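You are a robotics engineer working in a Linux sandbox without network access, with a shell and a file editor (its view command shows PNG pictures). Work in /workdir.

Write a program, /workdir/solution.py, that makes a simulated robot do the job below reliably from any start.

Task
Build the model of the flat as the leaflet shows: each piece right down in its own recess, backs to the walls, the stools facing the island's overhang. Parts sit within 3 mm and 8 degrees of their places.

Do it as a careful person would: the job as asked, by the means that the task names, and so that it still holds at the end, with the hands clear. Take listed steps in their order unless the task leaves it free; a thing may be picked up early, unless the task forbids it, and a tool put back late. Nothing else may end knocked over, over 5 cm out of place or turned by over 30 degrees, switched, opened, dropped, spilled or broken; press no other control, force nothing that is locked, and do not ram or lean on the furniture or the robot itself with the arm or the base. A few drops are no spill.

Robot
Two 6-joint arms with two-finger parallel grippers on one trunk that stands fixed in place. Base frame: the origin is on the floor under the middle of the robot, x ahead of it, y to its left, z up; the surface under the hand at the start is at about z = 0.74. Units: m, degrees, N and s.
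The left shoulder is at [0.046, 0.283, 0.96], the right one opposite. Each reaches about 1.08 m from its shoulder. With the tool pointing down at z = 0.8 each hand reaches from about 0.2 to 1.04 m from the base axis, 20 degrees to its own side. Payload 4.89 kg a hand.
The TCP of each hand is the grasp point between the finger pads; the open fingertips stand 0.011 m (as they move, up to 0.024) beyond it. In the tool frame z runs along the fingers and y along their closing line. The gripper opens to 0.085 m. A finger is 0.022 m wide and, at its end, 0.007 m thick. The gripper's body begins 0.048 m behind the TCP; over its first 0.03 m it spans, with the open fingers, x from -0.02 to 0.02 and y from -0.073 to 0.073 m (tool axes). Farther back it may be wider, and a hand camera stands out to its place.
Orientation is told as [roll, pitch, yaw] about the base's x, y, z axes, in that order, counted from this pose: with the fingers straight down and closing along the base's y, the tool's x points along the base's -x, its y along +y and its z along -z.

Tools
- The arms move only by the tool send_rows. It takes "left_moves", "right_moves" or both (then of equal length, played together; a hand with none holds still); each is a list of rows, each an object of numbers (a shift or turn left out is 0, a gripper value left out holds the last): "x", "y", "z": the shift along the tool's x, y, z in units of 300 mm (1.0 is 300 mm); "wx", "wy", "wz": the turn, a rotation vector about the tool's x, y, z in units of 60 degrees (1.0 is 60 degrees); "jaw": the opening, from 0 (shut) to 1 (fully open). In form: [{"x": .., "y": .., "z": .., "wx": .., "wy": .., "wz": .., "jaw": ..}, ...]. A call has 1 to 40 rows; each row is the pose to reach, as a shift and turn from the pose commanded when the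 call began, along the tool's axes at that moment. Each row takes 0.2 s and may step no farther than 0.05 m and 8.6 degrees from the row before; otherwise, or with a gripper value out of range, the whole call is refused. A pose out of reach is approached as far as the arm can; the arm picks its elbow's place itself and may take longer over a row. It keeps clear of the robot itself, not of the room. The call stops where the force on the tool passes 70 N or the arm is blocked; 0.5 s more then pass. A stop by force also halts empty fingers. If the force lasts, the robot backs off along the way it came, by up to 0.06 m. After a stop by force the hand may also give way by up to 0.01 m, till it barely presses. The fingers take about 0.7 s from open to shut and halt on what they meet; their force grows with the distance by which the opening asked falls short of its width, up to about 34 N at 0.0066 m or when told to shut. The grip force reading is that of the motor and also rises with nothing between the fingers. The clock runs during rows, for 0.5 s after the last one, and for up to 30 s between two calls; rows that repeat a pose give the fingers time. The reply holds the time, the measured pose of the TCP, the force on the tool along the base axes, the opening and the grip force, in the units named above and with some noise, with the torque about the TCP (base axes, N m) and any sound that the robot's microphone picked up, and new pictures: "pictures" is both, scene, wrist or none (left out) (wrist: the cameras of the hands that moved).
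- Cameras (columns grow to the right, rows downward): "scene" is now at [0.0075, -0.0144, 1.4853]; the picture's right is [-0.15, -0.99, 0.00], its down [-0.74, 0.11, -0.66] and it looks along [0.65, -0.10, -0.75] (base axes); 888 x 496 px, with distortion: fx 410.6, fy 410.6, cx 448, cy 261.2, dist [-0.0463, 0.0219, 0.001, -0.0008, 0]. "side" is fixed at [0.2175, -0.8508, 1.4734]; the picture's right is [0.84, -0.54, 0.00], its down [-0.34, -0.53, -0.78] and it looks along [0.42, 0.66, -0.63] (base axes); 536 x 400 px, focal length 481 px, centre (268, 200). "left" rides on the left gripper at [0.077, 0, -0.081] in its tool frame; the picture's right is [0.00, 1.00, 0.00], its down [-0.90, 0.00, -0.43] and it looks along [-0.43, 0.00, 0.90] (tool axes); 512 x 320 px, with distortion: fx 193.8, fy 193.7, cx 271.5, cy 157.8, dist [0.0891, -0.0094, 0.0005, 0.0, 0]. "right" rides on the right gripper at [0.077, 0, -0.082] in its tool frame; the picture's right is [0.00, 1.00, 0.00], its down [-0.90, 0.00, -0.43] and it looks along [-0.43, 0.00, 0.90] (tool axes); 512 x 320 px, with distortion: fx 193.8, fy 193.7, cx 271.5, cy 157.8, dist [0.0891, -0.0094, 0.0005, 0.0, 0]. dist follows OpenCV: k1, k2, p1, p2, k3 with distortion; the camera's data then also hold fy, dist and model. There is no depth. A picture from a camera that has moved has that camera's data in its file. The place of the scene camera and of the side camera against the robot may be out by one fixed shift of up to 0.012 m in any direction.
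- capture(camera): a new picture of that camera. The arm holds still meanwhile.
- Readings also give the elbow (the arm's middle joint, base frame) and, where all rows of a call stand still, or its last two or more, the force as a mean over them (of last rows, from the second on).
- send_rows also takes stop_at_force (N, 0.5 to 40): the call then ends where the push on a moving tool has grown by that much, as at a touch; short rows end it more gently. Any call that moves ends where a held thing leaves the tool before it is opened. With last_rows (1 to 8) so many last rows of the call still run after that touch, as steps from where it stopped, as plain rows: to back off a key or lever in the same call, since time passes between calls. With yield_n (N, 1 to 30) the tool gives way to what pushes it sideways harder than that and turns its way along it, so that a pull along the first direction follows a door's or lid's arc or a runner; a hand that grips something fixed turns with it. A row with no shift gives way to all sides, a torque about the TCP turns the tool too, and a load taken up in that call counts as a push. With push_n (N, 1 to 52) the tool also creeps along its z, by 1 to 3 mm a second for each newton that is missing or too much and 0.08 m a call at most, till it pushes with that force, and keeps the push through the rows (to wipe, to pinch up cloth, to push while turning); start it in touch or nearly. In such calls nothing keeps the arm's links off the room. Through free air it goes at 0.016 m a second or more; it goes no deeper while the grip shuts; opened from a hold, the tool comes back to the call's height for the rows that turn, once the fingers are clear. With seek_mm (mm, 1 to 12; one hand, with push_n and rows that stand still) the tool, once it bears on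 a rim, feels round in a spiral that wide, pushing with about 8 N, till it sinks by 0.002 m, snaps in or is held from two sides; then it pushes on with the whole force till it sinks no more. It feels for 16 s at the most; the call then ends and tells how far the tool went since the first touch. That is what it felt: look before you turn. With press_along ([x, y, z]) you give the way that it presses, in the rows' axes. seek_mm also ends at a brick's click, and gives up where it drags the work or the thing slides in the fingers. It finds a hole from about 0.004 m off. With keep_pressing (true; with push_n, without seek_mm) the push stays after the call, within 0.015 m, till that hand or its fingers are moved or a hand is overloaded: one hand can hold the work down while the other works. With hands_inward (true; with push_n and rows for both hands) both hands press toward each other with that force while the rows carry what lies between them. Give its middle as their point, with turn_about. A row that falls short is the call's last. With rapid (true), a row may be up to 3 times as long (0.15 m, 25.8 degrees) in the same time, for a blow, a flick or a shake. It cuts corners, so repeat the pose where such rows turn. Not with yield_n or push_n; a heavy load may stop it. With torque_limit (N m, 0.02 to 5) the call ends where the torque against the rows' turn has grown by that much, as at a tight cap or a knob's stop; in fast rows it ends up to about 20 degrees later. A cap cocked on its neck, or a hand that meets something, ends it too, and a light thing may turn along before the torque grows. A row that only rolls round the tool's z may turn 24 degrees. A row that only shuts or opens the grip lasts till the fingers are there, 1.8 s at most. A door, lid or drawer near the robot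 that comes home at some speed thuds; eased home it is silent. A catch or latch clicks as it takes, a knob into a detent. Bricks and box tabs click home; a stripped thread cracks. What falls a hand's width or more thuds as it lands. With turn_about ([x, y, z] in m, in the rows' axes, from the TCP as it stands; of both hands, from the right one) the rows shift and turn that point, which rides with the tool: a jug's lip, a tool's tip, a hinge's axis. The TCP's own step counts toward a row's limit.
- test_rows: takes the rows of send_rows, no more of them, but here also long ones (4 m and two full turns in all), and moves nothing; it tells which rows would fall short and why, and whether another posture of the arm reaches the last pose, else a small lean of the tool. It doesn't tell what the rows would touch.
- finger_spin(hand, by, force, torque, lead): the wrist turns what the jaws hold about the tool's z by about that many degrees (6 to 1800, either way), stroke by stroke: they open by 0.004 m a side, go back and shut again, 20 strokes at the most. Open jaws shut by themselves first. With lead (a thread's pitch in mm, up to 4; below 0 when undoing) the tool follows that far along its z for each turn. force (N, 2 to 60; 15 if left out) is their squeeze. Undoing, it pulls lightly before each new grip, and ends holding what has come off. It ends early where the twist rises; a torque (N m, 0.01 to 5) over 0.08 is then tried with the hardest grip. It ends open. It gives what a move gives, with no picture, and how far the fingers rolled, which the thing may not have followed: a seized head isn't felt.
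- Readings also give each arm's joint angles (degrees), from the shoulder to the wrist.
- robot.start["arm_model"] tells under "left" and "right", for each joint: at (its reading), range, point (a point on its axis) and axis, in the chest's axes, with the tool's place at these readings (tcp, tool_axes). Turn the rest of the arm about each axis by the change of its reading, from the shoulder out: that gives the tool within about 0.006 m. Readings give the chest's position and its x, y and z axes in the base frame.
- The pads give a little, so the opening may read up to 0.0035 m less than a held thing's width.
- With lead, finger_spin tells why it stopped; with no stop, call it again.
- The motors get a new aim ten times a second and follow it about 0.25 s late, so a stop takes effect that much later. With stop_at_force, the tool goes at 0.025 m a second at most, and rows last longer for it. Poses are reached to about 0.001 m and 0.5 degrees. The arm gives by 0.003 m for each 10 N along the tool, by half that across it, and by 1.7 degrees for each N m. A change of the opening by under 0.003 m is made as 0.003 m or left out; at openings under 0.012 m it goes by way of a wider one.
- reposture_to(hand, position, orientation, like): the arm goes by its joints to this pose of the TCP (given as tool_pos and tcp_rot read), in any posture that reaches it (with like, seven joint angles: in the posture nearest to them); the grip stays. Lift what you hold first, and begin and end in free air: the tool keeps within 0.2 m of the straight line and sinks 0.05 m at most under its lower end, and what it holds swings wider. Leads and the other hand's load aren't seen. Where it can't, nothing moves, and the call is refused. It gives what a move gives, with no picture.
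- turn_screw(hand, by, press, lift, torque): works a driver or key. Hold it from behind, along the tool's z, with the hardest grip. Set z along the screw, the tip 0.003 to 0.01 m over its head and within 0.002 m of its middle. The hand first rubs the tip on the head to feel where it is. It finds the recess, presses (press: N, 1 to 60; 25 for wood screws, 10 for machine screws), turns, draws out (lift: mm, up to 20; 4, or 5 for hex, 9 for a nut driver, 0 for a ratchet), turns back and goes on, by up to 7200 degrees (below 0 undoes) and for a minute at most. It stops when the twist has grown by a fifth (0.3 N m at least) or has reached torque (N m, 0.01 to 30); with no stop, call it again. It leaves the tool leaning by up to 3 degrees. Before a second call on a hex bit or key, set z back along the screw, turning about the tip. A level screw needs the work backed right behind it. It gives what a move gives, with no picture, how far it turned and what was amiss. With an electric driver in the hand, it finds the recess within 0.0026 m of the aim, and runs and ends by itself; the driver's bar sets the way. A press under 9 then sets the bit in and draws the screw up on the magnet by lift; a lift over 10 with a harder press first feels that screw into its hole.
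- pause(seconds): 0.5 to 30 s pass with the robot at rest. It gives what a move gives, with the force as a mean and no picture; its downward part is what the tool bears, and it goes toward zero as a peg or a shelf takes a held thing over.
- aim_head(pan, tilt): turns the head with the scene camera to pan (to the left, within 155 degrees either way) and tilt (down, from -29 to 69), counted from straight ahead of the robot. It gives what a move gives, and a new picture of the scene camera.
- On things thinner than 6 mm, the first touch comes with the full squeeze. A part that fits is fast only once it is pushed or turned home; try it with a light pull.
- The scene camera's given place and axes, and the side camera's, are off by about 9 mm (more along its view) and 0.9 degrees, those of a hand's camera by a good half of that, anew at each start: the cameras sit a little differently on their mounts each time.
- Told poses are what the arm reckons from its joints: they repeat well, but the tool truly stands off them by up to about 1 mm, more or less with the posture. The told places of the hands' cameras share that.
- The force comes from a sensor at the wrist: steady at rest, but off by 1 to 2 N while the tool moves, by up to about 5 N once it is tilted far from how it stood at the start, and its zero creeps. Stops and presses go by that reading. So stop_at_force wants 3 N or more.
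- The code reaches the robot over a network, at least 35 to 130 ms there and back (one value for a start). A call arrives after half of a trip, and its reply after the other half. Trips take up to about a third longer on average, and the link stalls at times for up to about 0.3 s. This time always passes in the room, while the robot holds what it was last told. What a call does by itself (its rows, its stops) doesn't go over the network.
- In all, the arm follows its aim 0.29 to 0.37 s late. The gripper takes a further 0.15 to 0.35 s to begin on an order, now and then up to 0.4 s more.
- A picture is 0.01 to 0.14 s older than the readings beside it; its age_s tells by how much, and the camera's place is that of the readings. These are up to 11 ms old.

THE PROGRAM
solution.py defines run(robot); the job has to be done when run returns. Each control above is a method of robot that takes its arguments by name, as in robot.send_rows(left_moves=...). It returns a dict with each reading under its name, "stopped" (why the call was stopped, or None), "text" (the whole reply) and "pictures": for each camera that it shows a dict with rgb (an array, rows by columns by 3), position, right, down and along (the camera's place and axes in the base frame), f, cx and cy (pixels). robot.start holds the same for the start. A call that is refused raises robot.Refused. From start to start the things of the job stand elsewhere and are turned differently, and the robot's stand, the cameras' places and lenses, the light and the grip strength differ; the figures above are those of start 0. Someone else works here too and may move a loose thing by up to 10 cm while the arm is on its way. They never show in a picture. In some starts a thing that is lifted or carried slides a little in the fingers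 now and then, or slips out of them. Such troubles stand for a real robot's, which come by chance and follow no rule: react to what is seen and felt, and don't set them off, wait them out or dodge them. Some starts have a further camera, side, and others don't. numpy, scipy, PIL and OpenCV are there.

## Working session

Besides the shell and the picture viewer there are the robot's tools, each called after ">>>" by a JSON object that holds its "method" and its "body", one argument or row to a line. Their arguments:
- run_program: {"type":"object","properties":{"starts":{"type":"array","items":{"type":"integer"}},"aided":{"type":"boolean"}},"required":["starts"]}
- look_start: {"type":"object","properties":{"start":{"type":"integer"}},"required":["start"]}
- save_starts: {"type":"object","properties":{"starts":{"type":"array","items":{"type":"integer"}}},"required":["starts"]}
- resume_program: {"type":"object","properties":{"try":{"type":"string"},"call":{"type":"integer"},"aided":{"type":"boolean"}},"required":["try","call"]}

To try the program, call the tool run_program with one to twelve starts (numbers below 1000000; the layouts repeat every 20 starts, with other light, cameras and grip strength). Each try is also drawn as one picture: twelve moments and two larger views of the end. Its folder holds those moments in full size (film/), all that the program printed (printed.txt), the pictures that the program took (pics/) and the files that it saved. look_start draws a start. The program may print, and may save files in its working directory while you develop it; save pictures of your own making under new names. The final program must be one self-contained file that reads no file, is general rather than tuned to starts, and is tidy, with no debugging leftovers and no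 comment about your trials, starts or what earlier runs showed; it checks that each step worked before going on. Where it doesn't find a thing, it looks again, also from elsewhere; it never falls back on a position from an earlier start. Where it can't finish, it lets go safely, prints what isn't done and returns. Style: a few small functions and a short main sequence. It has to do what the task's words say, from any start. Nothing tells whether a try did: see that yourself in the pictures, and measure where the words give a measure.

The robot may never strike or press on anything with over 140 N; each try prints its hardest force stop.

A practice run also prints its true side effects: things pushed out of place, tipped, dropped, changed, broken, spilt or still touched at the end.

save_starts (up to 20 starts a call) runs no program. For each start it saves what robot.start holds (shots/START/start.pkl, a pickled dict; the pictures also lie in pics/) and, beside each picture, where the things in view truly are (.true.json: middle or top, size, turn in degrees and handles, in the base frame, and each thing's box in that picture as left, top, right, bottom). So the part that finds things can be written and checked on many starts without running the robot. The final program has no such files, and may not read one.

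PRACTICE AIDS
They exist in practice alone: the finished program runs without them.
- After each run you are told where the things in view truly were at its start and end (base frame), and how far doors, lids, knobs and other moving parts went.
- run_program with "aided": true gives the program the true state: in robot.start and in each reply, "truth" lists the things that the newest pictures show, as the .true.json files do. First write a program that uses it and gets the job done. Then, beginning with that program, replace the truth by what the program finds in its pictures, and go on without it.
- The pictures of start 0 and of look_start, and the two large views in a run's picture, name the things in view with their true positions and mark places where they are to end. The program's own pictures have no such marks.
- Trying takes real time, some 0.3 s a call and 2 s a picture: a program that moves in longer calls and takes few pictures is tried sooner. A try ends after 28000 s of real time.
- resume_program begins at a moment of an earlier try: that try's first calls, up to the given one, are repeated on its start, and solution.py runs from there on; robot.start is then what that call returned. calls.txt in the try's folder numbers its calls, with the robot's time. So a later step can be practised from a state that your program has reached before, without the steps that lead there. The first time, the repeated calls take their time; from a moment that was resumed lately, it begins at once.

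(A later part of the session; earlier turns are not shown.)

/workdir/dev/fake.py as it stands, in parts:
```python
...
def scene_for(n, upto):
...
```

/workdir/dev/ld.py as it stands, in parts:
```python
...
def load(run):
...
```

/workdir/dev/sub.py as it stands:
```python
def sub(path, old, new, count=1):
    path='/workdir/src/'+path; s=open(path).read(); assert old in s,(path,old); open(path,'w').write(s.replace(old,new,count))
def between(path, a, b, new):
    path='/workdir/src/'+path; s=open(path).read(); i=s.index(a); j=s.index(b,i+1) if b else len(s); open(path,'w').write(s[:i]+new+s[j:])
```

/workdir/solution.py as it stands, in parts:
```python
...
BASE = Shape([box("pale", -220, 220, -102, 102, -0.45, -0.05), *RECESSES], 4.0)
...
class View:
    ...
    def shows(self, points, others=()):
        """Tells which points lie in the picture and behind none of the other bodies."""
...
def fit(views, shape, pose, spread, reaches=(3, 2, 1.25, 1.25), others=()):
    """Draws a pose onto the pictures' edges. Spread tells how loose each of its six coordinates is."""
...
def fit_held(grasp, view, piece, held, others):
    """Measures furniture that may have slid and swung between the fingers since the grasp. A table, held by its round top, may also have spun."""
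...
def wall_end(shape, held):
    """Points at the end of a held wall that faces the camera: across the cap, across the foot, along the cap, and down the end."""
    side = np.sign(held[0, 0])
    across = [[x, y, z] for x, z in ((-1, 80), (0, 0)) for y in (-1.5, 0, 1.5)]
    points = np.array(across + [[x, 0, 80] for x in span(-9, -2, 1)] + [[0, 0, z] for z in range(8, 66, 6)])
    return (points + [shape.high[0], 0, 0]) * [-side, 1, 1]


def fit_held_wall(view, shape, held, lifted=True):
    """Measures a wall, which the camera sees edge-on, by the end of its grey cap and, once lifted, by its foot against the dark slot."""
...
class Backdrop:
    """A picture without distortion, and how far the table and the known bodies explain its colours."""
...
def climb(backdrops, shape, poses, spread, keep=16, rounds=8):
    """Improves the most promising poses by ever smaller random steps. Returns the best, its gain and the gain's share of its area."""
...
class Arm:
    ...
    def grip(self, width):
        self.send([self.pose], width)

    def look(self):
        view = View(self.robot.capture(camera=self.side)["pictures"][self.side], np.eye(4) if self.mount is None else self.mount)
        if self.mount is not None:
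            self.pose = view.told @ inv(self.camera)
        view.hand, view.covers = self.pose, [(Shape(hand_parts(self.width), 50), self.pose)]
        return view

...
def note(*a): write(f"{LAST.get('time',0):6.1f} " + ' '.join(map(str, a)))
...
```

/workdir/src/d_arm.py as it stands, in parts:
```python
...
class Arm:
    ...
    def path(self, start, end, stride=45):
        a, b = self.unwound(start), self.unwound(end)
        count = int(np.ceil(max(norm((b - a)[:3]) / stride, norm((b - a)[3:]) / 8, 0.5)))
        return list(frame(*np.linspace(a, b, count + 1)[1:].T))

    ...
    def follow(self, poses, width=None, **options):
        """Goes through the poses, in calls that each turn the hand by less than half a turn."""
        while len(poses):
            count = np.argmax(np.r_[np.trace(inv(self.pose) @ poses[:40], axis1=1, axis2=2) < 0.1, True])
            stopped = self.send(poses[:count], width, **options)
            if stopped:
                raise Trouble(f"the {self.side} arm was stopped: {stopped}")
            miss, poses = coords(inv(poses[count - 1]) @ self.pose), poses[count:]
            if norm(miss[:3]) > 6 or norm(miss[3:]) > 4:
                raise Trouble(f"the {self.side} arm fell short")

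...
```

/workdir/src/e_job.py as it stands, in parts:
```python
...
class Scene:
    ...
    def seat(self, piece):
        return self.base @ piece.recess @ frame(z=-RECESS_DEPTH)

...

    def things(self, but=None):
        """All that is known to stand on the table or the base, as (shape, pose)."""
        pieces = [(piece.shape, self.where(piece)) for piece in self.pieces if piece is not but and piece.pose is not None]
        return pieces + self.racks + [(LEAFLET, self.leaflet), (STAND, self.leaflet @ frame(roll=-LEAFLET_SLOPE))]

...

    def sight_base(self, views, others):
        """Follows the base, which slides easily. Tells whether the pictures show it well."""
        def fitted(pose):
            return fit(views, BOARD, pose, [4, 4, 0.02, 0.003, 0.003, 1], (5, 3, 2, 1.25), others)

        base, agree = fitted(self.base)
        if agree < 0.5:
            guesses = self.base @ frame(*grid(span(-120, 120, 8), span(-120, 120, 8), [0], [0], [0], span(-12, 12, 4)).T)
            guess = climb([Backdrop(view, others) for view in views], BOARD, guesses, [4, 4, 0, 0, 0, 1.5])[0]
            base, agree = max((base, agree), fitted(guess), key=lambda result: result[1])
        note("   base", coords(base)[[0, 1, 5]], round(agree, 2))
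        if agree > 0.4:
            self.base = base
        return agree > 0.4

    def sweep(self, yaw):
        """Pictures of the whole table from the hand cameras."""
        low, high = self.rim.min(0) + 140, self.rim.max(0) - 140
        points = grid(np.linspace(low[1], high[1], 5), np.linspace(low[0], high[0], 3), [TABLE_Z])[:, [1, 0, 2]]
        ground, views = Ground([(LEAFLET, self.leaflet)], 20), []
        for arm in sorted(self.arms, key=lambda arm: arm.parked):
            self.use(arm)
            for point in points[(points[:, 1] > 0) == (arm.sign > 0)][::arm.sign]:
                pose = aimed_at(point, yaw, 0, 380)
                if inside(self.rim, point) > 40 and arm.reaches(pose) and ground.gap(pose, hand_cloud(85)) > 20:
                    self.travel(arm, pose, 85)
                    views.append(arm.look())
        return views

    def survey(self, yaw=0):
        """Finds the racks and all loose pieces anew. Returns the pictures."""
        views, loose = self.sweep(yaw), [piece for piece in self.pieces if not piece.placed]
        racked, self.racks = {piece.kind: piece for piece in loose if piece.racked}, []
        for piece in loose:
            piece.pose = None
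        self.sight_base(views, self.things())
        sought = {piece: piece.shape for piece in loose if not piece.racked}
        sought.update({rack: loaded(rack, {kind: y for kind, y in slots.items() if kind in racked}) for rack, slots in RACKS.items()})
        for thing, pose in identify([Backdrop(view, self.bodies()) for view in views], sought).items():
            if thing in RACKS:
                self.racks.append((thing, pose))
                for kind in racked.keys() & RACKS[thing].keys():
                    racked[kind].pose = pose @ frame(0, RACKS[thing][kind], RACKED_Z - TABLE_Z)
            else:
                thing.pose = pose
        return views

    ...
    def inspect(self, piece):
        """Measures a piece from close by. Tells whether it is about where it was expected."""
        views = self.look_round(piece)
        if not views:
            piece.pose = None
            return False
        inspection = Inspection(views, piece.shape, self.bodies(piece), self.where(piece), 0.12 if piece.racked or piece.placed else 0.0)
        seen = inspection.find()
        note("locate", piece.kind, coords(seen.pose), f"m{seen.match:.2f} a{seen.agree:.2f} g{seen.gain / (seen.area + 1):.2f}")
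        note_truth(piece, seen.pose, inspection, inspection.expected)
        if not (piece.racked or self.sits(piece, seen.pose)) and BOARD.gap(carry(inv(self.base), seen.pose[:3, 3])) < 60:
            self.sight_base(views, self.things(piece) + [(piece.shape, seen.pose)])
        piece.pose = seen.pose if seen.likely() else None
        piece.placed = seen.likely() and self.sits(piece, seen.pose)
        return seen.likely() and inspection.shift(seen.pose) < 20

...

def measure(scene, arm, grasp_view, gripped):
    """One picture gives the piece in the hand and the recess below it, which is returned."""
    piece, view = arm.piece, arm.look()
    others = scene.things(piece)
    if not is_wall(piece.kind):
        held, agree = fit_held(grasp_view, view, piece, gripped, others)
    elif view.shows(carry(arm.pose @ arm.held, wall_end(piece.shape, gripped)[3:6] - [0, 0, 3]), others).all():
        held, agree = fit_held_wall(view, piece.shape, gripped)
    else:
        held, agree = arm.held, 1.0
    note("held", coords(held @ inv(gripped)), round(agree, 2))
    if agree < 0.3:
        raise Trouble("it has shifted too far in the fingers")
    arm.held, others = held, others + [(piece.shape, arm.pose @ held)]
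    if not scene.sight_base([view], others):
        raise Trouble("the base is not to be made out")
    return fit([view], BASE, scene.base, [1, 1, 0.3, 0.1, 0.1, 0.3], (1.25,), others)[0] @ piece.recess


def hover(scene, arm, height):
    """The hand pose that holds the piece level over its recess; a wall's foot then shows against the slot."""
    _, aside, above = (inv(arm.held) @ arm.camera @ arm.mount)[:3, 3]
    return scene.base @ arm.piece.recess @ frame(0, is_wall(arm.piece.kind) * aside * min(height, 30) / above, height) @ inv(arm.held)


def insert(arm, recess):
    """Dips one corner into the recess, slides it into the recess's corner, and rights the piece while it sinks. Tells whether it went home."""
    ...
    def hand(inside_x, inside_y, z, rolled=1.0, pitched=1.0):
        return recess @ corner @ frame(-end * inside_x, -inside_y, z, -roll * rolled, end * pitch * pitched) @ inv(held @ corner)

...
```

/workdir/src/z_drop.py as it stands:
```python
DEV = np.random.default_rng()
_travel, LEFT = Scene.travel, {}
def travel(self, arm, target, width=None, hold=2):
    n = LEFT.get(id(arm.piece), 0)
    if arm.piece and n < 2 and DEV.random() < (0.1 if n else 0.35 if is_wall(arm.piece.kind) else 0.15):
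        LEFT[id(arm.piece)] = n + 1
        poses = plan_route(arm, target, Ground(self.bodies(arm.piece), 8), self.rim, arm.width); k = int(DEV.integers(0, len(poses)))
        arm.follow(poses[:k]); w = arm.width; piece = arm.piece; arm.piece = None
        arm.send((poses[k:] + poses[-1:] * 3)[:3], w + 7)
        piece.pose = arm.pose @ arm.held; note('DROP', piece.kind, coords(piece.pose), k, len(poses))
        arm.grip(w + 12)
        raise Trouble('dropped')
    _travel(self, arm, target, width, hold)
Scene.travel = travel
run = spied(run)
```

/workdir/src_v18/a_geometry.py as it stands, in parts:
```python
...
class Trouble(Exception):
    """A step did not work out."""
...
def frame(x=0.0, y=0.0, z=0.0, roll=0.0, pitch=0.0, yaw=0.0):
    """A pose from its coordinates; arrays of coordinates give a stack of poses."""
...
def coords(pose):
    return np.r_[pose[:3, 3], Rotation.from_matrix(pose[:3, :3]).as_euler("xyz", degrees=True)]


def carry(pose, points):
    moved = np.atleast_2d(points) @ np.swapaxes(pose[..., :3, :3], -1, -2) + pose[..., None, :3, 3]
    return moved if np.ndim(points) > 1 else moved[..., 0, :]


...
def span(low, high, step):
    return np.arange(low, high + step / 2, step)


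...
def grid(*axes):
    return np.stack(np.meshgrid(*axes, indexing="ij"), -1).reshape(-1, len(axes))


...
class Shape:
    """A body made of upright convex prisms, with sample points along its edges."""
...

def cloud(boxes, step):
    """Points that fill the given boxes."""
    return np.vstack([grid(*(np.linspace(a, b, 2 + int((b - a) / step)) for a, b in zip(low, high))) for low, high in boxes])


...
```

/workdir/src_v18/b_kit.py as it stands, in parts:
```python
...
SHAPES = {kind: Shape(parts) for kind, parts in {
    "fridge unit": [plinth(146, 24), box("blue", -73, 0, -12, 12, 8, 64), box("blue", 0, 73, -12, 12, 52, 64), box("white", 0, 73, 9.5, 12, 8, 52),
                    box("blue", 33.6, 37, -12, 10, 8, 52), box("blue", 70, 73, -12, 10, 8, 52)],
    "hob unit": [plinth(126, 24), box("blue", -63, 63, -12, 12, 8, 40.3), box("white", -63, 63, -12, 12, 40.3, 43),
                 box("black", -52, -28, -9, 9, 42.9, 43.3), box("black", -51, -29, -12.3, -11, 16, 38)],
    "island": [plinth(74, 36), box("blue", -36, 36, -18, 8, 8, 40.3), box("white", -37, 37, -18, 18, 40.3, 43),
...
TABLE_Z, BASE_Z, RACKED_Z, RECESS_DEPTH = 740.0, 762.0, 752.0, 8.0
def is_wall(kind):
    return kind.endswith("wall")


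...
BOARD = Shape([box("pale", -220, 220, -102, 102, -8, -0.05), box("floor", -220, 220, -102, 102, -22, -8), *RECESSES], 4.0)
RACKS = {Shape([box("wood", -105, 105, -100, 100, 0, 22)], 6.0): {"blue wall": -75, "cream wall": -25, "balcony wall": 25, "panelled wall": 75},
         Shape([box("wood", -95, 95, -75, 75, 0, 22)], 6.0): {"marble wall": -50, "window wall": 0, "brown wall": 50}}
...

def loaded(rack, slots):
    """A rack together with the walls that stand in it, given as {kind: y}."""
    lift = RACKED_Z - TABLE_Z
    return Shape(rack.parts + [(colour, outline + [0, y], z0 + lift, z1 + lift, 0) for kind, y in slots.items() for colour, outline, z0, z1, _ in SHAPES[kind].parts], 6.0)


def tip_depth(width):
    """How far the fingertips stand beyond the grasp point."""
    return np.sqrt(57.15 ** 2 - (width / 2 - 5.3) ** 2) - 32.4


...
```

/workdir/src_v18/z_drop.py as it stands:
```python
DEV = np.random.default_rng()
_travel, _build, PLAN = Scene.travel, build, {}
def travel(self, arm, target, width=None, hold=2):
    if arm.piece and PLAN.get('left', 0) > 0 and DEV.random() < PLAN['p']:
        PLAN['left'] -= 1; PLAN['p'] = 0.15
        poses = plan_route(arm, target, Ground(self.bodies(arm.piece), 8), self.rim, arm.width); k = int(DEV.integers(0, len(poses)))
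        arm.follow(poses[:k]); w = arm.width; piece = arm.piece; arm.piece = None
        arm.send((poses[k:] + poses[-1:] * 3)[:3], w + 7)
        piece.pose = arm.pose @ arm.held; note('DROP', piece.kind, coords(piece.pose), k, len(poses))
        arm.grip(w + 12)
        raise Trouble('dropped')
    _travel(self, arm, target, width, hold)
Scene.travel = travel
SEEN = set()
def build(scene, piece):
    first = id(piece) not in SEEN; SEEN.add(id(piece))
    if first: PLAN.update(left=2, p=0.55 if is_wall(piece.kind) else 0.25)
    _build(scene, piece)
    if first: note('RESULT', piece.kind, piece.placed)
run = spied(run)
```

```bash
cd /workdir; python - <<'E'
import sys; sys.path.insert(0,'dev')
from sub import *
sub('d_arm.py','norm(miss[:3]) > 6 or norm(miss[3:]) > 4','norm(miss[:3]) > 12 or norm(miss[3:]) > 5')
f='e_job.py'
sub(f,'''    def things(self, but=None):''','''    def things(self, *but):''')
sub(f,'if piece is not but and piece.pose is not None]','if piece not in but and piece.pose is not None]')
between(f,'    def sight_base(','    def sweep(','''    def sight_base(self, views, piece=None, pose=None):
        """Follows the base, which slides easily, by its edges and its furniture; a piece at this pose may hide some. Tells whether it shows well."""
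        def fitted(guess, reaches):
            return fit(views, model, guess, [4, 4, 0.02, 0.003, 0.003, 1], reaches, others)

        seated = [other for other in self.pieces if other.placed and not is_wall(other.kind) and other is not piece]
        model = joined(BOARD, [(other.shape, inv(self.base) @ self.seat(other)) for other in seated], 4.0)
        others = self.things(piece, *seated) + ([(piece.shape, pose)] if piece else [])
        fits = [fitted(self.base @ frame(x), reaches) for x, reaches in ((0, (2, 1.5, 1.25)), (-3, (3, 2, 1.25)), (3, (3, 2, 1.25)), (0, (5, 3, 2, 1.25)))]
        if max(agree for _, agree in fits) < 0.5:
            guesses = self.base @ frame(*grid(span(-120, 120, 8), span(-120, 120, 8), [0], [0], [0], span(-12, 12, 4)).T)
            fits.append(fitted(climb([Backdrop(view, others) for view in views], model, guesses, [4, 4, 0, 0, 0, 1.5])[0], (5, 3, 2, 1.25)))
        base, agree = max(fits, key=lambda result: result[1])
        note("   base", coords(base)[[0, 1, 5]], round(agree, 2))
        if agree > 0.4:
            self.base = base
        return agree > 0.4

''')
sub(f,'self.sight_base(views, self.things())','self.sight_base(views)')
sub(f,'self.sight_base(views, self.things(piece) + [(piece.shape, seen.pose)])','self.sight_base(views, piece, seen.pose)')
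sub(f,'''    arm.held, others = held, others + [(piece.shape, arm.pose @ held)]
    if not scene.sight_base([view], others):
        raise Trouble("the base is not to be made out")
''','''    arm.held = held
    if not scene.sight_base([view], piece, arm.pose @ held):
        raise Trouble("the base is not to be made out")
    others = scene.things(piece) + [(piece.shape, arm.pose @ held)]
''')
sub(f,'''        sought.update({rack: loaded(rack, {kind: y for kind, y in slots.items() if kind in racked}) for rack, slots in RACKS.items()})
''','''        for rack, slots in RACKS.items():
            sought[rack] = joined(rack, [(SHAPES[kind], slot(y)) for kind, y in slots.items() if kind in racked], 6.0)
''')
sub(f,'pose @ frame(0, RACKS[thing][kind], RACKED_Z - TABLE_Z)','pose @ slot(RACKS[thing][kind])')
between('b_kit.py','def loaded(','def tip_depth(','''def slot(y):
    """The pose of a wall in its rack."""
    return frame(0, y, RACKED_Z - TABLE_Z)


''')
sub('a_geometry.py','''def cloud(''','''def joined(shape, bodies, step):
    """One shape made of the given one and the (shape, pose) bodies that stand on it."""
    parts = [(colour, outline @ pose[:2, :2].T + pose[:2, 3], z0 + pose[2, 3], z1 + pose[2, 3], radius)
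             for other, pose in bodies for colour, outline, z0, z1, radius in other.parts]
    return Shape(shape.parts + parts, step)


def cloud(''')
E
./build.sh z_drop.py; grep -n "loaded" solution.py dev/*.py; dev/go <<'E'
from fake import *
import resource
L,view,E,B=load('022_start42')
r,sc=scene_for(2,10)
e=[e for e in E if e['pics'][1]<125][-1]
sc.leaflet=pickle.load(open('runs/022_start42/leaflet.pkl','rb'))
v=view(125); p=sc.pieces[10]; held=frame(740,-306,814,0,0,-86)
for d in (0,2,10,40):
    sc.base=B['right']@frame(d,d/2); t=time.time()
    print(sc.sight_base([v],p,held),coords(sc.base),round(time.time()-t,1),resource.getrusage(0).ru_maxrss//1024)
vs=[view(i) for i in (143,144)]
sc.base=B['right']@frame(30,-20,0,0,0,3); t=time.time(); print(sc.sight_base(vs),coords(sc.base),time.time()-t)
E
```

```text
True [ 644.7 -147.5  762.9   -0.     0.   -86.4] 0.7 293
True [ 644.8 -147.5  762.9   -0.     0.   -86.4] 0.7 293
True [ 644.7 -147.5  762.9   -0.     0.   -86.4] 2.9 351
True [ 644.8 -147.5  762.9   -0.     0.   -86.4] 2.9 355
True [ 644.6 -147.3  762.9   -0.     0.   -86.6] 3.520817279815674
```

```bash
cd /workdir; cat > dev/w8.py <<'E'
# in-hand measurements against the truth
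import glob
rows=[]
for d in sorted(glob.glob('runs/01[89]*')+glob.glob('runs/02[2-9]*')):
    run=d[5:]
    try: L,view,E,B=load(run)
    except Exception: continue
    pic=0; g=None
    for l in open(d+'/notes.txt'):
        w=l.split()
        if w[:1]==['pic']: pic=int(w[1])
        if w[1:2]==['grip']: kind=' '.join(w[2:w.index('left') if 'left' in w else w.index('right')])
        if w[1:2] not in (['gripped'],['held']) or not L[pic]['truth']: continue
        a=np.array(re.findall(r'\[(.*?)\]',l)[0].split(),float); S=SHAPES[kind]; hand=view(pic).hand
        tp=[t for t in L[pic]['truth'] if t['name'].replace('model ','').replace(' model','')==kind]
        t=min(tp,key=lambda t:norm(np.array(t['centre'])*1000-hand[:3,3])) if tp else None
        if w[1]=='gripped': g=frame(*a); t0=carry(inv(hand),np.array(t['centre'])*1000) if t else None; continue
        if t is None or t0 is None: continue
        est=carry(frame(*a)@g,S.middle)-carry(g,S.middle); true=carry(inv(hand),np.array(t['centre'])*1000)-t0
        m=float(w[-1]); err=norm(est-true); rows.append((is_wall(kind),m,err))
        if err>4 or m<(0.7 if is_wall(kind) else 0.45): print(run,pic,kind,m,'est',est,a[4],'true',true,t.get('tilt'))
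rows=np.array(rows)
for k in (0,1): r=rows[rows[:,0]==k]; print(len(r),np.percentile(r[:,1],[0,1,5,50]).round(2).tolist(),np.percentile(r[:,2],[50,90,99]))
E
timeout 560 dev/go < dev/w8.py
```

```text
018_start15 51 stool 0.43 est [0. 0. 0.] 0.0 true [0.6 0.5 0.1] 1
018_start15 52 stool 0.43 est [0. 0. 0.] 0.0 true [0.3 0.1 0.5] 1
018_start15 168 balcony wall 0.67 est [0.9 0.3 4.5] -1.7 true [0.2 0.2 0.3] 1
018_start15 169 balcony wall 1.0 est [0.9 0.3 4.5] -1.7 true [ 0.6 -0.6  0. ] 2
018_start16 178 balcony wall 0.75 est [-6.4 -0.  -9.2] 10.4 true [-0.5  0.2  0.2] 1
018_start16 179 balcony wall 1.0 est [-6.4 -0.  -9.2] 10.4 true [5.8 0.  7.8] 22
018_start16 192 panelled wall 1.52 est [0.  0.5 0. ] 0.0 true [-0.3 -3.5 -0.8] 0
018_start16 193 panelled wall 1.55 est [0.  0.6 0. ] 0.0 true [-0.1 -3.5  0.4] 0
018_start19 28 fridge unit 0.83 est [-1.5 -0.  -0.6] 1.3 true [ 2.5 -0.7  0.9] 0
018_start21 52 stool 0.39 est [0. 0. 0.] 0.0 true [1.  1.4 0.4] 0
018_start21 60 stool 0.36 est [0. 0. 0.] 0.0 true [ 1.8 -0.9  0. ] 0
018_start24 174 balcony wall 0.45 est [1.4 0.2 4.9] -2.4 true [-0.1  0.9  0.1] 1
018_start24 175 balcony wall 1.0 est [1.4 0.2 4.9] -2.4 true [-0.3  0.1  0. ] 3
019_start12 48 island 0.28 est [-1.1  0.  -9.5] 0.7 true [ -1.9   4.7 -14.4] 17
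019_start14 61 stool 0.34 est [0. 0. 0.] 0.0 true [ 0.  -0.2 -2.2] 1
019_start14 168 window wall 1.06 est [-1.7  0.  -5. ] 2.9 true [-0.3  0.8  0.6] 3
019_start14 169 window wall 1.13 est [-1.8 -0.  -5.4] 3.0 true [-0.2 -0.   0. ] 1
019_start26 59 stool 0.38 est [0. 0. 0.] 0.0 true [-0.4 -0.6 -0.2] 1
019_start31 159 balcony wall 1.09 est [ -4.1  -0.  -19.4] 6.8 true [ -1.3   0.7 -13.6] 5
022_start41 60 stool 0.42 est [0. 0. 0.] 0.0 true [ 2.1  0.1 -0.3] 0
022_start41 61 stool 0.35 est [0. 0. 0.] 0.0 true [ 2.5 -0.2 -0.2] 1
022_start42 133 blue wall 0.52 est [ 6.8  0.3 -1. ] -12.0 true [ 18.4  -0.2 -17.3] 0
022_start42 134 blue wall 0.52 est [ 6.4 -0.   3.5] -11.1 true [ 18.2  -0.3 -17.4] 12
022_start42 135 blue wall 0.75 est [ 6.8 -0.  -1.2] -11.9 true [ 18.3  -0.6 -17. ] 11
022_start42 136 blue wall 1.0 est [ 6.8 -0.  -1.2] -11.9 true [ 18.5  -0.4 -17.2] 12
022_start48 142 window wall 1.18 est [-2.1  0.1 -1.6] 3.5 true [-0.4 -3.5 -3.1] 4
022_start48 143 window wall 1.13 est [-2.1  0.1 -1.6] 3.5 true [-0.6 -3.5 -3.4] 0
431 [0.28, 0.38, 0.58, 0.84] [1.5 2.7 3.8]
339 [0.45, 0.69, 0.9, 1.23] [ 1.3  3.1 19.7]
```

```bash
cd /workdir; python - <<'E'
import sys; sys.path.insert(0,'dev')
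from sub import *
f='e_job.py'
between(f,'def measure(','def hover(','''def measure(scene, arm, grasp_view, gripped):
    """One picture gives the piece in the hand and the recess below it, which is returned. At a first try, doubts call for a new grip."""
    piece, view, agree = arm.piece, arm.look(), 1.0
    others = scene.things(piece)
    if not is_wall(piece.kind):
        arm.held, agree = fit_held(grasp_view, view, piece, gripped, others)
    elif view.shows(carry(arm.pose @ arm.held, wall_end(piece.shape, gripped)[3:6] - [0, 0, 3]), others).all():
        held, agree = fit_held_wall(view, piece.shape, gripped)
        arm.held = held if agree > 0.7 else arm.held
    note("held", coords(arm.held @ inv(gripped)), round(agree, 2))
    if not (agree > 0.3 and scene.sight_base([view], piece, arm.pose @ arm.held) or piece.failures):
        raise Trouble("it or its recess is not to be made out")
    others.append((piece.shape, arm.pose @ arm.held))
    return fit([view], BASE, scene.base, [1, 1, 0.3, 0.1, 0.1, 0.3], (1.25,), others)[0] @ piece.recess


''')
sub(f,'''if not (agree > 0.3 and scene.sight_base(''','''if not (scene.sight_base(''')
sub(f,'''arm.pose @ arm.held) or piece.failures):''','''arm.pose @ arm.held) and agree > 0.3 or piece.failures):''')
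E
./build.sh z_drop.py; python -c "import solution"; grep -n "piece.failures):" solution.py
```

```text
1242:    if not (scene.sight_base([view], piece, arm.pose @ arm.held) and agree > 0.3 or piece.failures):
```

>>> {"method": "run_program", "body": {
  "starts": [43,44,45,46,51,52,54,55,56],
  "aided": true
}}

```text
start 43: the program ran to its end; ended at 1535 s after 744 calls; force stops 0; side effects: none; picture: runs/023_start43/film.png
truly, at the start (base frame, m): model base middle [0.645, -0.306, 0.751], turned -91.0 degrees; model hob unit middle [0.555, -0.647, 0.761], turned -45.0 degrees; model fridge unit middle [0.516, -0.744, 0.772], turned 2.0 degrees; model island middle [0.501, -0.292, 0.768], turned -94.0 degrees; model stool middle [0.476, -0.156, 0.762], turned 86.0 degrees; model stool middle [0.441, -0.266, 0.762], turned 175.0 degrees; model tv unit middle [0.511, 0.112, 0.761], turned 1.0 degrees; model sofa middle [0.466, -0.022, 0.758], turned -112.0 degrees; large model table middle [0.544, 0.052, 0.752], turned 58.0 degrees; small model table middle [0.435, -0.112, 0.754], turned -30.0 degrees; model balcony wall middle [0.752, 0.078, 0.792], turned -123.0 degrees; model window wall middle [0.722, -0.667, 0.792], turned -91.0 degrees; panelled model wall middle [0.794, 0.051, 0.792], turned -123.0 degrees; blue model wall middle [0.667, 0.132, 0.792], turned -123.0 degrees; marble model wall middle [0.672, -0.666, 0.792], turned -91.0 degrees; cream model wall middle [0.709, 0.105, 0.792], turned -123.0 degrees
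truly, at the end (base frame, m): model base middle [0.645, -0.306, 0.751], turned -91.0 degrees; model hob unit middle [0.656, -0.494, 0.775], turned 179.0 degrees; model fridge unit middle [0.576, -0.431, 0.786], turned 89.0 degrees; model island middle [0.683, -0.405, 0.782], turned -1.0 degrees; model stool middle [0.705, -0.37, 0.776], turned -1.0 degrees; model stool middle [0.661, -0.369, 0.776], turned -1.0 degrees; model tv unit middle [0.716, -0.248, 0.775], turned -91.0 degrees; model sofa middle [0.584, -0.209, 0.772], turned 89.0 degrees; large model table middle [0.633, -0.234, 0.766], turned 88.0 degrees; small model table middle [0.631, -0.184, 0.768], turned -3.0 degrees; model balcony wall middle [0.649, -0.101, 0.794], turned 179.0 degrees; model window wall middle [0.64, -0.512, 0.794], turned -1.0 degrees; panelled model wall middle [0.733, -0.198, 0.794], turned -91.0 degrees; blue model wall middle [0.729, -0.383, 0.794], turned 89.0 degrees; marble model wall middle [0.728, -0.47, 0.794], turned -91.0 degrees; cream model wall middle [0.561, -0.184, 0.794], turned -91.0 degrees
All pieces sit in their recesses.
cpu 216 MB 346 troubles 3

start 44: the program ran to its end; ended at 1627 s after 742 calls; force stops 0; side effects: none; picture: runs/023_start44/film.png
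truly, at the start (base frame, m): model base middle [0.678, -0.245, 0.751], turned -89.0 degrees; model hob unit middle [0.462, -0.363, 0.761], turned -177.0 degrees; model fridge unit middle [0.501, -0.6, 0.772], turned -34.0 degrees; model island middle [0.477, -0.275, 0.768], turned -80.0 degrees; model stool middle [0.467, -0.155, 0.762], turned -114.0 degrees; model stool middle [0.489, -0.2, 0.762], turned 144.0 degrees; model tv unit middle [0.468, 0.044, 0.761], turned -84.0 degrees; model sofa middle [0.485, 0.222, 0.758], turned -82.0 degrees; large model table middle [0.523, -0.13, 0.752], turned -168.0 degrees; small model table middle [0.418, -0.054, 0.754], turned 107.0 degrees; model balcony wall middle [0.682, 0.141, 0.792], turned -77.0 degrees; model window wall middle [0.7, -0.636, 0.792], turned -90.0 degrees; panelled model wall middle [0.73, 0.152, 0.792], turned -77.0 degrees; blue model wall middle [0.584, 0.119, 0.792], turned -77.0 degrees; marble model wall middle [0.65, -0.636, 0.792], turned -90.0 degrees; cream model wall middle [0.633, 0.13, 0.792], turned -77.0 degrees
truly, at the end (base frame, m): model base middle [0.678, -0.245, 0.751], turned -89.0 degrees; model hob unit middle [0.695, -0.432, 0.775], turned -179.0 degrees; model fridge unit middle [0.614, -0.372, 0.786], turned 91.0 degrees; model island middle [0.72, -0.342, 0.782], turned 1.0 degrees; model stool middle [0.74, -0.306, 0.776], turned 1.0 degrees; model stool middle [0.696, -0.307, 0.776], turned 1.0 degrees; model tv unit middle [0.748, -0.184, 0.775], turned -89.0 degrees; model sofa middle [0.615, -0.149, 0.772], turned 91.0 degrees; large model table middle [0.664, -0.173, 0.766], turned -89.0 degrees; small model table middle [0.661, -0.123, 0.768], turned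 179.0 degrees; model balcony wall middle [0.676, -0.039, 0.794], turned -179.0 degrees; model window wall middle [0.68, -0.451, 0.794], turned 1.0 degrees; panelled model wall middle [0.764, -0.133, 0.794], turned 91.0 degrees; blue model wall middle [0.765, -0.318, 0.794], turned 91.0 degrees; marble model wall middle [0.766, -0.405, 0.794], turned -89.0 degrees; cream model wall middle [0.591, -0.125, 0.794], turned -89.0 degrees
All pieces sit in their recesses.
cpu 229 MB 382 troubles 2

start 45: the program ran to its end; ended at 1875 s after 886 calls; force stops 0; side effects: none; picture: runs/023_start45/film.png
truly, at the start (base frame, m): model base middle [0.624, -0.309, 0.751], turned -88.0 degrees; model hob unit middle [0.43, -0.435, 0.761], turned -37.0 degrees; model fridge unit middle [0.425, -0.644, 0.772], turned -54.0 degrees; model island middle [0.397, -0.315, 0.768], turned 119.0 degrees; model stool middle [0.475, -0.213, 0.762], turned 65.0 degrees; model stool middle [0.43, -0.137, 0.762], turned -11.0 degrees; model tv unit middle [0.452, 0.156, 0.761], turned 90.0 degrees; model sofa middle [0.463, 0.022, 0.758], turned 131.0 degrees; large model table middle [0.379, -0.028, 0.752], turned -60.0 degrees; small model table middle [0.466, -0.263, 0.754], turned 99.0 degrees; model balcony wall middle [0.686, 0.069, 0.792], turned -106.0 degrees; model window wall middle [0.581, -0.688, 0.792], turned -92.0 degrees; panelled model wall middle [0.735, 0.056, 0.792], turned -106.0 degrees; blue model wall middle [0.59, 0.097, 0.792], turned -106.0 degrees; marble model wall middle [0.531, -0.686, 0.792], turned -92.0 degrees; cream model wall middle [0.638, 0.083, 0.792], turned -106.0 degrees
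truly, at the end (base frame, m): model base middle [0.624, -0.309, 0.751], turned -88.0 degrees; model hob unit middle [0.647, -0.496, 0.775], turned -178.0 degrees; model fridge unit middle [0.563, -0.438, 0.786], turned 92.0 degrees; model island middle [0.668, -0.405, 0.782], turned 2.0 degrees; model stool middle [0.688, -0.368, 0.776], turned 2.0 degrees; model stool middle [0.644, -0.37, 0.776], turned 2.0 degrees; model tv unit middle [0.692, -0.246, 0.775], turned -87.0 degrees; model sofa middle [0.557, -0.216, 0.772], turned 92.0 degrees; large model table middle [0.607, -0.238, 0.766], turned 2.0 degrees; small model table middle [0.603, -0.188, 0.768], turned -177.0 degrees; model balcony wall middle [0.615, -0.103, 0.794], turned 2.0 degrees; model window wall middle [0.632, -0.516, 0.794], turned 2.0 degrees; panelled model wall middle [0.705, -0.195, 0.794], turned -88.0 degrees; blue model wall middle [0.713, -0.38, 0.794], turned 92.0 degrees; marble model wall middle [0.716, -0.467, 0.794], turned -87.0 degrees; cream model wall middle [0.532, -0.192, 0.794], turned -88.0 degrees
All pieces sit in their recesses.
cpu 312 MB 339 troubles 5

start 46: the program ran to its end; ended at 3008 s after 1324 calls; force stops 0; side effects: none; picture: runs/023_start46/film.png
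truly, at the start (base frame, m): model base middle [0.673, -0.099, 0.751], turned -87.0 degrees; model hob unit middle [0.489, -0.321, 0.761], turned -75.0 degrees; model fridge unit middle [0.523, -0.55, 0.772], turned 10.0 degrees; model island middle [0.49, -0.14, 0.768], turned -99.0 degrees; model stool middle [0.468, -0.038, 0.762], turned -88.0 degrees; model stool middle [0.495, 0.061, 0.762], turned -88.0 degrees; model tv unit middle [0.548, 0.342, 0.761], turned -147.0 degrees; model sofa middle [0.501, 0.158, 0.758], turned 111.0 degrees; large model table middle [0.448, 0.034, 0.752], turned 117.0 degrees; small model table middle [0.505, -0.217, 0.754], turned 155.0 degrees; model balcony wall middle [0.797, 0.298, 0.792], turned -64.0 degrees; model window wall middle [0.705, -0.48, 0.792], turned -86.0 degrees; panelled model wall middle [0.842, 0.32, 0.792], turned -64.0 degrees; blue model wall middle [0.707, 0.254, 0.792], turned -64.0 degrees; marble model wall middle [0.655, -0.484, 0.792], turned -86.0 degrees; cream model wall middle [0.752, 0.276, 0.792], turned -64.0 degrees
truly, at the end (base frame, m): model base middle [0.672, -0.099, 0.751], turned -87.0 degrees; model hob unit middle [0.696, -0.285, 0.775], turned -177.0 degrees; model fridge unit middle [0.612, -0.228, 0.786], turned 93.0 degrees; model island middle [0.718, -0.194, 0.782], turned 3.0 degrees; model stool middle [0.737, -0.157, 0.776], turned 3.0 degrees; model stool middle [0.693, -0.159, 0.776], turned 3.0 degrees; model tv unit middle [0.74, -0.035, 0.775], turned -87.0 degrees; model sofa middle [0.606, -0.006, 0.772], turned 93.0 degrees; large model table middle [0.655, -0.027, 0.766], turned 93.0 degrees; small model table middle [0.65, 0.023, 0.768], turned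 93.0 degrees; model balcony wall middle [0.663, 0.107, 0.794], turned 3.0 degrees; model window wall middle [0.682, -0.305, 0.794], turned 3.0 degrees; panelled model wall middle [0.754, 0.016, 0.794], turned 93.0 degrees; blue model wall middle [0.762, -0.17, 0.794], turned -87.0 degrees; marble model wall middle [0.766, -0.256, 0.794], turned -87.0 degrees; cream model wall middle [0.58, 0.018, 0.794], turned -87.0 degrees
All pieces sit in their recesses.
cpu 535 MB 385 troubles 10

start 51: the program ran to its end; ended at 2182 s after 1044 calls; force stops 0; side effects: none; picture: runs/023_start51/film.png
truly, at the start (base frame, m): model base middle [0.623, -0.292, 0.751], turned -91.0 degrees; model hob unit middle [0.421, -0.475, 0.761], turned -170.0 degrees; model fridge unit middle [0.469, -0.602, 0.772], turned -58.0 degrees; model island middle [0.455, -0.367, 0.768], turned -72.0 degrees; model stool middle [0.464, -0.199, 0.762], turned -55.0 degrees; model stool middle [0.464, -0.265, 0.762], turned 52.0 degrees; model tv unit middle [0.49, 0.0, 0.761], turned 106.0 degrees; model sofa middle [0.408, -0.106, 0.758], turned 43.0 degrees; large model table middle [0.787, -0.029, 0.752], turned -153.0 degrees; small model table middle [0.378, -0.284, 0.754], turned -148.0 degrees; model balcony wall middle [0.656, 0.089, 0.792], turned -90.0 degrees; model window wall middle [0.669, -0.682, 0.792], turned -127.0 degrees; panelled model wall middle [0.706, 0.089, 0.792], turned -90.0 degrees; blue model wall middle [0.556, 0.089, 0.792], turned -90.0 degrees; marble model wall middle [0.63, -0.652, 0.792], turned -127.0 degrees; cream model wall middle [0.606, 0.089, 0.792], turned -90.0 degrees
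truly, at the end (base frame, m): model base middle [0.623, -0.292, 0.751], turned -91.0 degrees; model hob unit middle [0.635, -0.479, 0.775], turned 179.0 degrees; model fridge unit middle [0.555, -0.417, 0.786], turned 89.0 degrees; model island middle [0.662, -0.39, 0.782], turned -1.0 degrees; model stool middle [0.639, -0.353, 0.776], turned -1.0 degrees; model stool middle [0.683, -0.354, 0.776], turned -1.0 degrees; model tv unit middle [0.694, -0.232, 0.775], turned -91.0 degrees; model sofa middle [0.561, -0.195, 0.772], turned 89.0 degrees; large model table middle [0.61, -0.22, 0.766], turned 0.0 degrees; small model table middle [0.608, -0.17, 0.768], turned -91.0 degrees; model balcony wall middle [0.626, -0.086, 0.794], turned 179.0 degrees; model window wall middle [0.62, -0.497, 0.794], turned 179.0 degrees; panelled model wall middle [0.71, -0.182, 0.794], turned 89.0 degrees; blue model wall middle [0.708, -0.367, 0.794], turned 89.0 degrees; marble model wall middle [0.707, -0.454, 0.794], turned 90.0 degrees; cream model wall middle [0.538, -0.17, 0.794], turned -91.0 degrees
All pieces sit in their recesses.
cpu 355 MB 329 troubles 7

start 52: the program ran to its end; ended at 3273 s after 1373 calls; force stops 0; side effects: none; picture: runs/023_start52/film.png
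truly, at the start (base frame, m): model base middle [0.565, -0.159, 0.751], turned -89.0 degrees; model hob unit middle [0.45, -0.48, 0.761], turned 123.0 degrees; model fridge unit middle [0.329, -0.417, 0.772], turned -75.0 degrees; model island middle [0.356, -0.093, 0.768], turned -115.0 degrees; model stool middle [0.372, -0.18, 0.762], turned 170.0 degrees; model stool middle [0.416, 0.023, 0.762], turned 16.0 degrees; model tv unit middle [0.414, 0.351, 0.761], turned 57.0 degrees; model sofa middle [0.402, 0.208, 0.758], turned 93.0 degrees; large model table middle [0.325, -0.231, 0.752], turned 120.0 degrees; small model table middle [0.412, 0.066, 0.754], turned 171.0 degrees; model balcony wall middle [0.708, 0.211, 0.792], turned -97.0 degrees; model window wall middle [0.59, -0.544, 0.792], turned -91.0 degrees; panelled model wall middle [0.757, 0.205, 0.792], turned -97.0 degrees; blue model wall middle [0.608, 0.223, 0.792], turned -97.0 degrees; marble model wall middle [0.54, -0.543, 0.792], turned -91.0 degrees; cream model wall middle [0.658, 0.217, 0.792], turned -97.0 degrees
truly, at the end (base frame, m): model base middle [0.565, -0.159, 0.751], turned -89.0 degrees; model hob unit middle [0.585, -0.346, 0.775], turned -178.0 degrees; model fridge unit middle [0.503, -0.287, 0.786], turned 91.0 degrees; model island middle [0.608, -0.256, 0.782], turned 1.0 degrees; model stool middle [0.629, -0.22, 0.776], turned 1.0 degrees; model stool middle [0.585, -0.22, 0.776], turned 1.0 degrees; model tv unit middle [0.634, -0.097, 0.775], turned -88.0 degrees; model sofa middle [0.501, -0.065, 0.772], turned 92.0 degrees; large model table middle [0.55, -0.088, 0.766], turned -89.0 degrees; small model table middle [0.547, -0.038, 0.768], turned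 -178.0 degrees; model balcony wall middle [0.561, 0.047, 0.794], turned -178.0 degrees; model window wall middle [0.57, -0.366, 0.794], turned 1.0 degrees; panelled model wall middle [0.649, -0.047, 0.794], turned 91.0 degrees; blue model wall middle [0.653, -0.233, 0.794], turned -88.0 degrees; marble model wall middle [0.656, -0.319, 0.794], turned -88.0 degrees; cream model wall middle [0.476, -0.041, 0.794], turned -89.0 degrees
All pieces sit in their recesses.
cpu 574 MB 374 troubles 10

start 54: the program ran to its end; ended at 2561 s after 1130 calls; force stops 0; side effects: none; picture: runs/023_start54/film.png
truly, at the start (base frame, m): model base middle [0.572, -0.146, 0.751], turned -91.0 degrees; model hob unit middle [0.399, -0.29, 0.761], turned -70.0 degrees; model fridge unit middle [0.393, -0.412, 0.772], turned 175.0 degrees; model island middle [0.383, -0.173, 0.768], turned -12.0 degrees; model stool middle [0.395, -0.094, 0.762], turned 121.0 degrees; model stool middle [0.325, -0.078, 0.762], turned 27.0 degrees; model tv unit middle [0.418, 0.374, 0.761], turned -170.0 degrees; model sofa middle [0.382, 0.192, 0.758], turned 29.0 degrees; large model table middle [0.395, -0.02, 0.752], turned 33.0 degrees; small model table middle [0.406, 0.263, 0.754], turned -174.0 degrees; model balcony wall middle [0.647, 0.23, 0.792], turned -102.0 degrees; model window wall middle [0.571, -0.51, 0.792], turned -84.0 degrees; panelled model wall middle [0.696, 0.22, 0.792], turned -102.0 degrees; blue model wall middle [0.549, 0.251, 0.792], turned -102.0 degrees; marble model wall middle [0.521, -0.515, 0.792], turned -84.0 degrees; cream model wall middle [0.598, 0.241, 0.792], turned -102.0 degrees
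truly, at the end (base frame, m): model base middle [0.572, -0.146, 0.751], turned -91.0 degrees; model hob unit middle [0.584, -0.333, 0.775], turned 179.0 degrees; model fridge unit middle [0.504, -0.27, 0.786], turned 89.0 degrees; model island middle [0.611, -0.244, 0.782], turned -1.0 degrees; model stool middle [0.589, -0.207, 0.776], turned -1.0 degrees; model stool middle [0.633, -0.209, 0.776], turned -1.0 degrees; model tv unit middle [0.643, -0.086, 0.775], turned -90.0 degrees; model sofa middle [0.511, -0.049, 0.772], turned 89.0 degrees; large model table middle [0.56, -0.073, 0.766], turned -1.0 degrees; small model table middle [0.558, -0.023, 0.768], turned 90.0 degrees; model balcony wall middle [0.575, 0.06, 0.794], turned 180.0 degrees; model window wall middle [0.569, -0.351, 0.794], turned -1.0 degrees; panelled model wall middle [0.66, -0.036, 0.794], turned -91.0 degrees; blue model wall middle [0.658, -0.222, 0.794], turned -91.0 degrees; marble model wall middle [0.656, -0.308, 0.794], turned -91.0 degrees; cream model wall middle [0.488, -0.023, 0.794], turned -91.0 degrees
All pieces sit in their recesses.
cpu 403 MB 347 troubles 6

start 55: the program ran to its end; ended at 2582 s after 1174 calls; force stops 0; side effects: none; picture: runs/023_start55/film.png
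truly, at the start (base frame, m): model base middle [0.663, -0.199, 0.751], turned -86.0 degrees; model hob unit middle [0.459, -0.402, 0.761], turned -171.0 degrees; model fridge unit middle [0.529, -0.572, 0.772], turned -131.0 degrees; model island middle [0.454, -0.301, 0.768], turned -64.0 degrees; model stool middle [0.515, -0.228, 0.762], turned 12.0 degrees; model stool middle [0.492, -0.113, 0.762], turned -33.0 degrees; model tv unit middle [0.448, 0.073, 0.761], turned 92.0 degrees; model sofa middle [0.509, 0.234, 0.758], turned -109.0 degrees; large model table middle [0.52, 0.106, 0.752], turned -1.0 degrees; small model table middle [0.442, -0.112, 0.754], turned 168.0 degrees; model balcony wall middle [0.728, 0.178, 0.792], turned -104.0 degrees; model window wall middle [0.714, -0.557, 0.792], turned -114.0 degrees; panelled model wall middle [0.776, 0.166, 0.792], turned -104.0 degrees; blue model wall middle [0.63, 0.202, 0.792], turned -104.0 degrees; marble model wall middle [0.669, -0.537, 0.792], turned -114.0 degrees; cream model wall middle [0.679, 0.19, 0.792], turned -104.0 degrees
truly, at the end (base frame, m): model base middle [0.666, -0.201, 0.751], turned -87.0 degrees; model hob unit middle [0.691, -0.387, 0.775], turned -177.0 degrees; model fridge unit middle [0.607, -0.33, 0.786], turned 93.0 degrees; model island middle [0.711, -0.296, 0.782], turned 3.0 degrees; model stool middle [0.73, -0.259, 0.776], turned 3.0 degrees; model stool middle [0.686, -0.262, 0.776], turned 3.0 degrees; model tv unit middle [0.732, -0.137, 0.775], turned -87.0 degrees; model sofa middle [0.598, -0.109, 0.772], turned 93.0 degrees; large model table middle [0.648, -0.13, 0.766], turned -177.0 degrees; small model table middle [0.643, -0.08, 0.768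], turned -86.0 degrees; model balcony wall middle [0.654, 0.005, 0.794], turned -177.0 degrees; model window wall middle [0.677, -0.407, 0.794], turned -177.0 degrees; panelled model wall middle [0.746, -0.086, 0.794], turned -87.0 degrees; blue model wall middle [0.756, -0.271, 0.794], turned 93.0 degrees; marble model wall middle [0.761, -0.357, 0.794], turned 93.0 degrees; cream model wall middle [0.573, -0.085, 0.794], turned -87.0 degrees
All pieces sit in their recesses.
cpu 415 MB 342 troubles 9

start 56: the program ran to its end; ended at 1983 s after 914 calls; force stops 0; side effects: none; picture: runs/023_start56/film.png
truly, at the start (base frame, m): model base middle [0.551, -0.093, 0.751], turned -93.0 degrees; model hob unit middle [0.349, -0.447, 0.761], turned 63.0 degrees; model fridge unit middle [0.709, -0.389, 0.772], turned -141.0 degrees; model island middle [0.301, -0.112, 0.768], turned -48.0 degrees; model stool middle [0.387, -0.069, 0.762], turned 62.0 degrees; model stool middle [0.391, 0.048, 0.762], turned -140.0 degrees; model tv unit middle [0.362, 0.312, 0.761], turned 172.0 degrees; model sofa middle [0.402, 0.416, 0.758], turned -88.0 degrees; large model table middle [0.343, 0.238, 0.752], turned -156.0 degrees; small model table middle [0.406, 0.207, 0.754], turned -61.0 degrees; model balcony wall middle [0.574, 0.284, 0.792], turned -96.0 degrees; model window wall middle [0.539, -0.465, 0.792], turned -89.0 degrees; panelled model wall middle [0.624, 0.279, 0.792], turned -96.0 degrees; blue model wall middle [0.474, 0.295, 0.792], turned -96.0 degrees; marble model wall middle [0.489, -0.465, 0.792], turned -89.0 degrees; cream model wall middle [0.524, 0.289, 0.792], turned -96.0 degrees
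truly, at the end (base frame, m): model base middle [0.552, -0.093, 0.751], turned -93.0 degrees; model hob unit middle [0.555, -0.28, 0.775], turned 177.0 degrees; model fridge unit middle [0.479, -0.215, 0.786], turned 86.0 degrees; model island middle [0.587, -0.192, 0.782], turned -3.0 degrees; model stool middle [0.566, -0.155, 0.776], turned -3.0 degrees; model stool middle [0.61, -0.158, 0.776], turned -3.0 degrees; model tv unit middle [0.625, -0.036, 0.775], turned -93.0 degrees; model sofa middle [0.496, 0.007, 0.772], turned 86.0 degrees; large model table middle [0.543, -0.02, 0.766], turned 86.0 degrees; small model table middle [0.544, 0.03, 0.768], turned 177.0 degrees; model balcony wall middle [0.564, 0.113, 0.794], turned 177.0 degrees; model window wall middle [0.54, -0.299, 0.794], turned -3.0 degrees; panelled model wall middle [0.645, 0.013, 0.794], turned 86.0 degrees; blue model wall middle [0.634, -0.173, 0.794], turned -93.0 degrees; marble model wall middle [0.628, -0.26, 0.794], turned -94.0 degrees; cream model wall middle [0.473, 0.033, 0.794], turned -94.0 degrees
All pieces sit in their recesses.
cpu 329 MB 386 troubles 5
```

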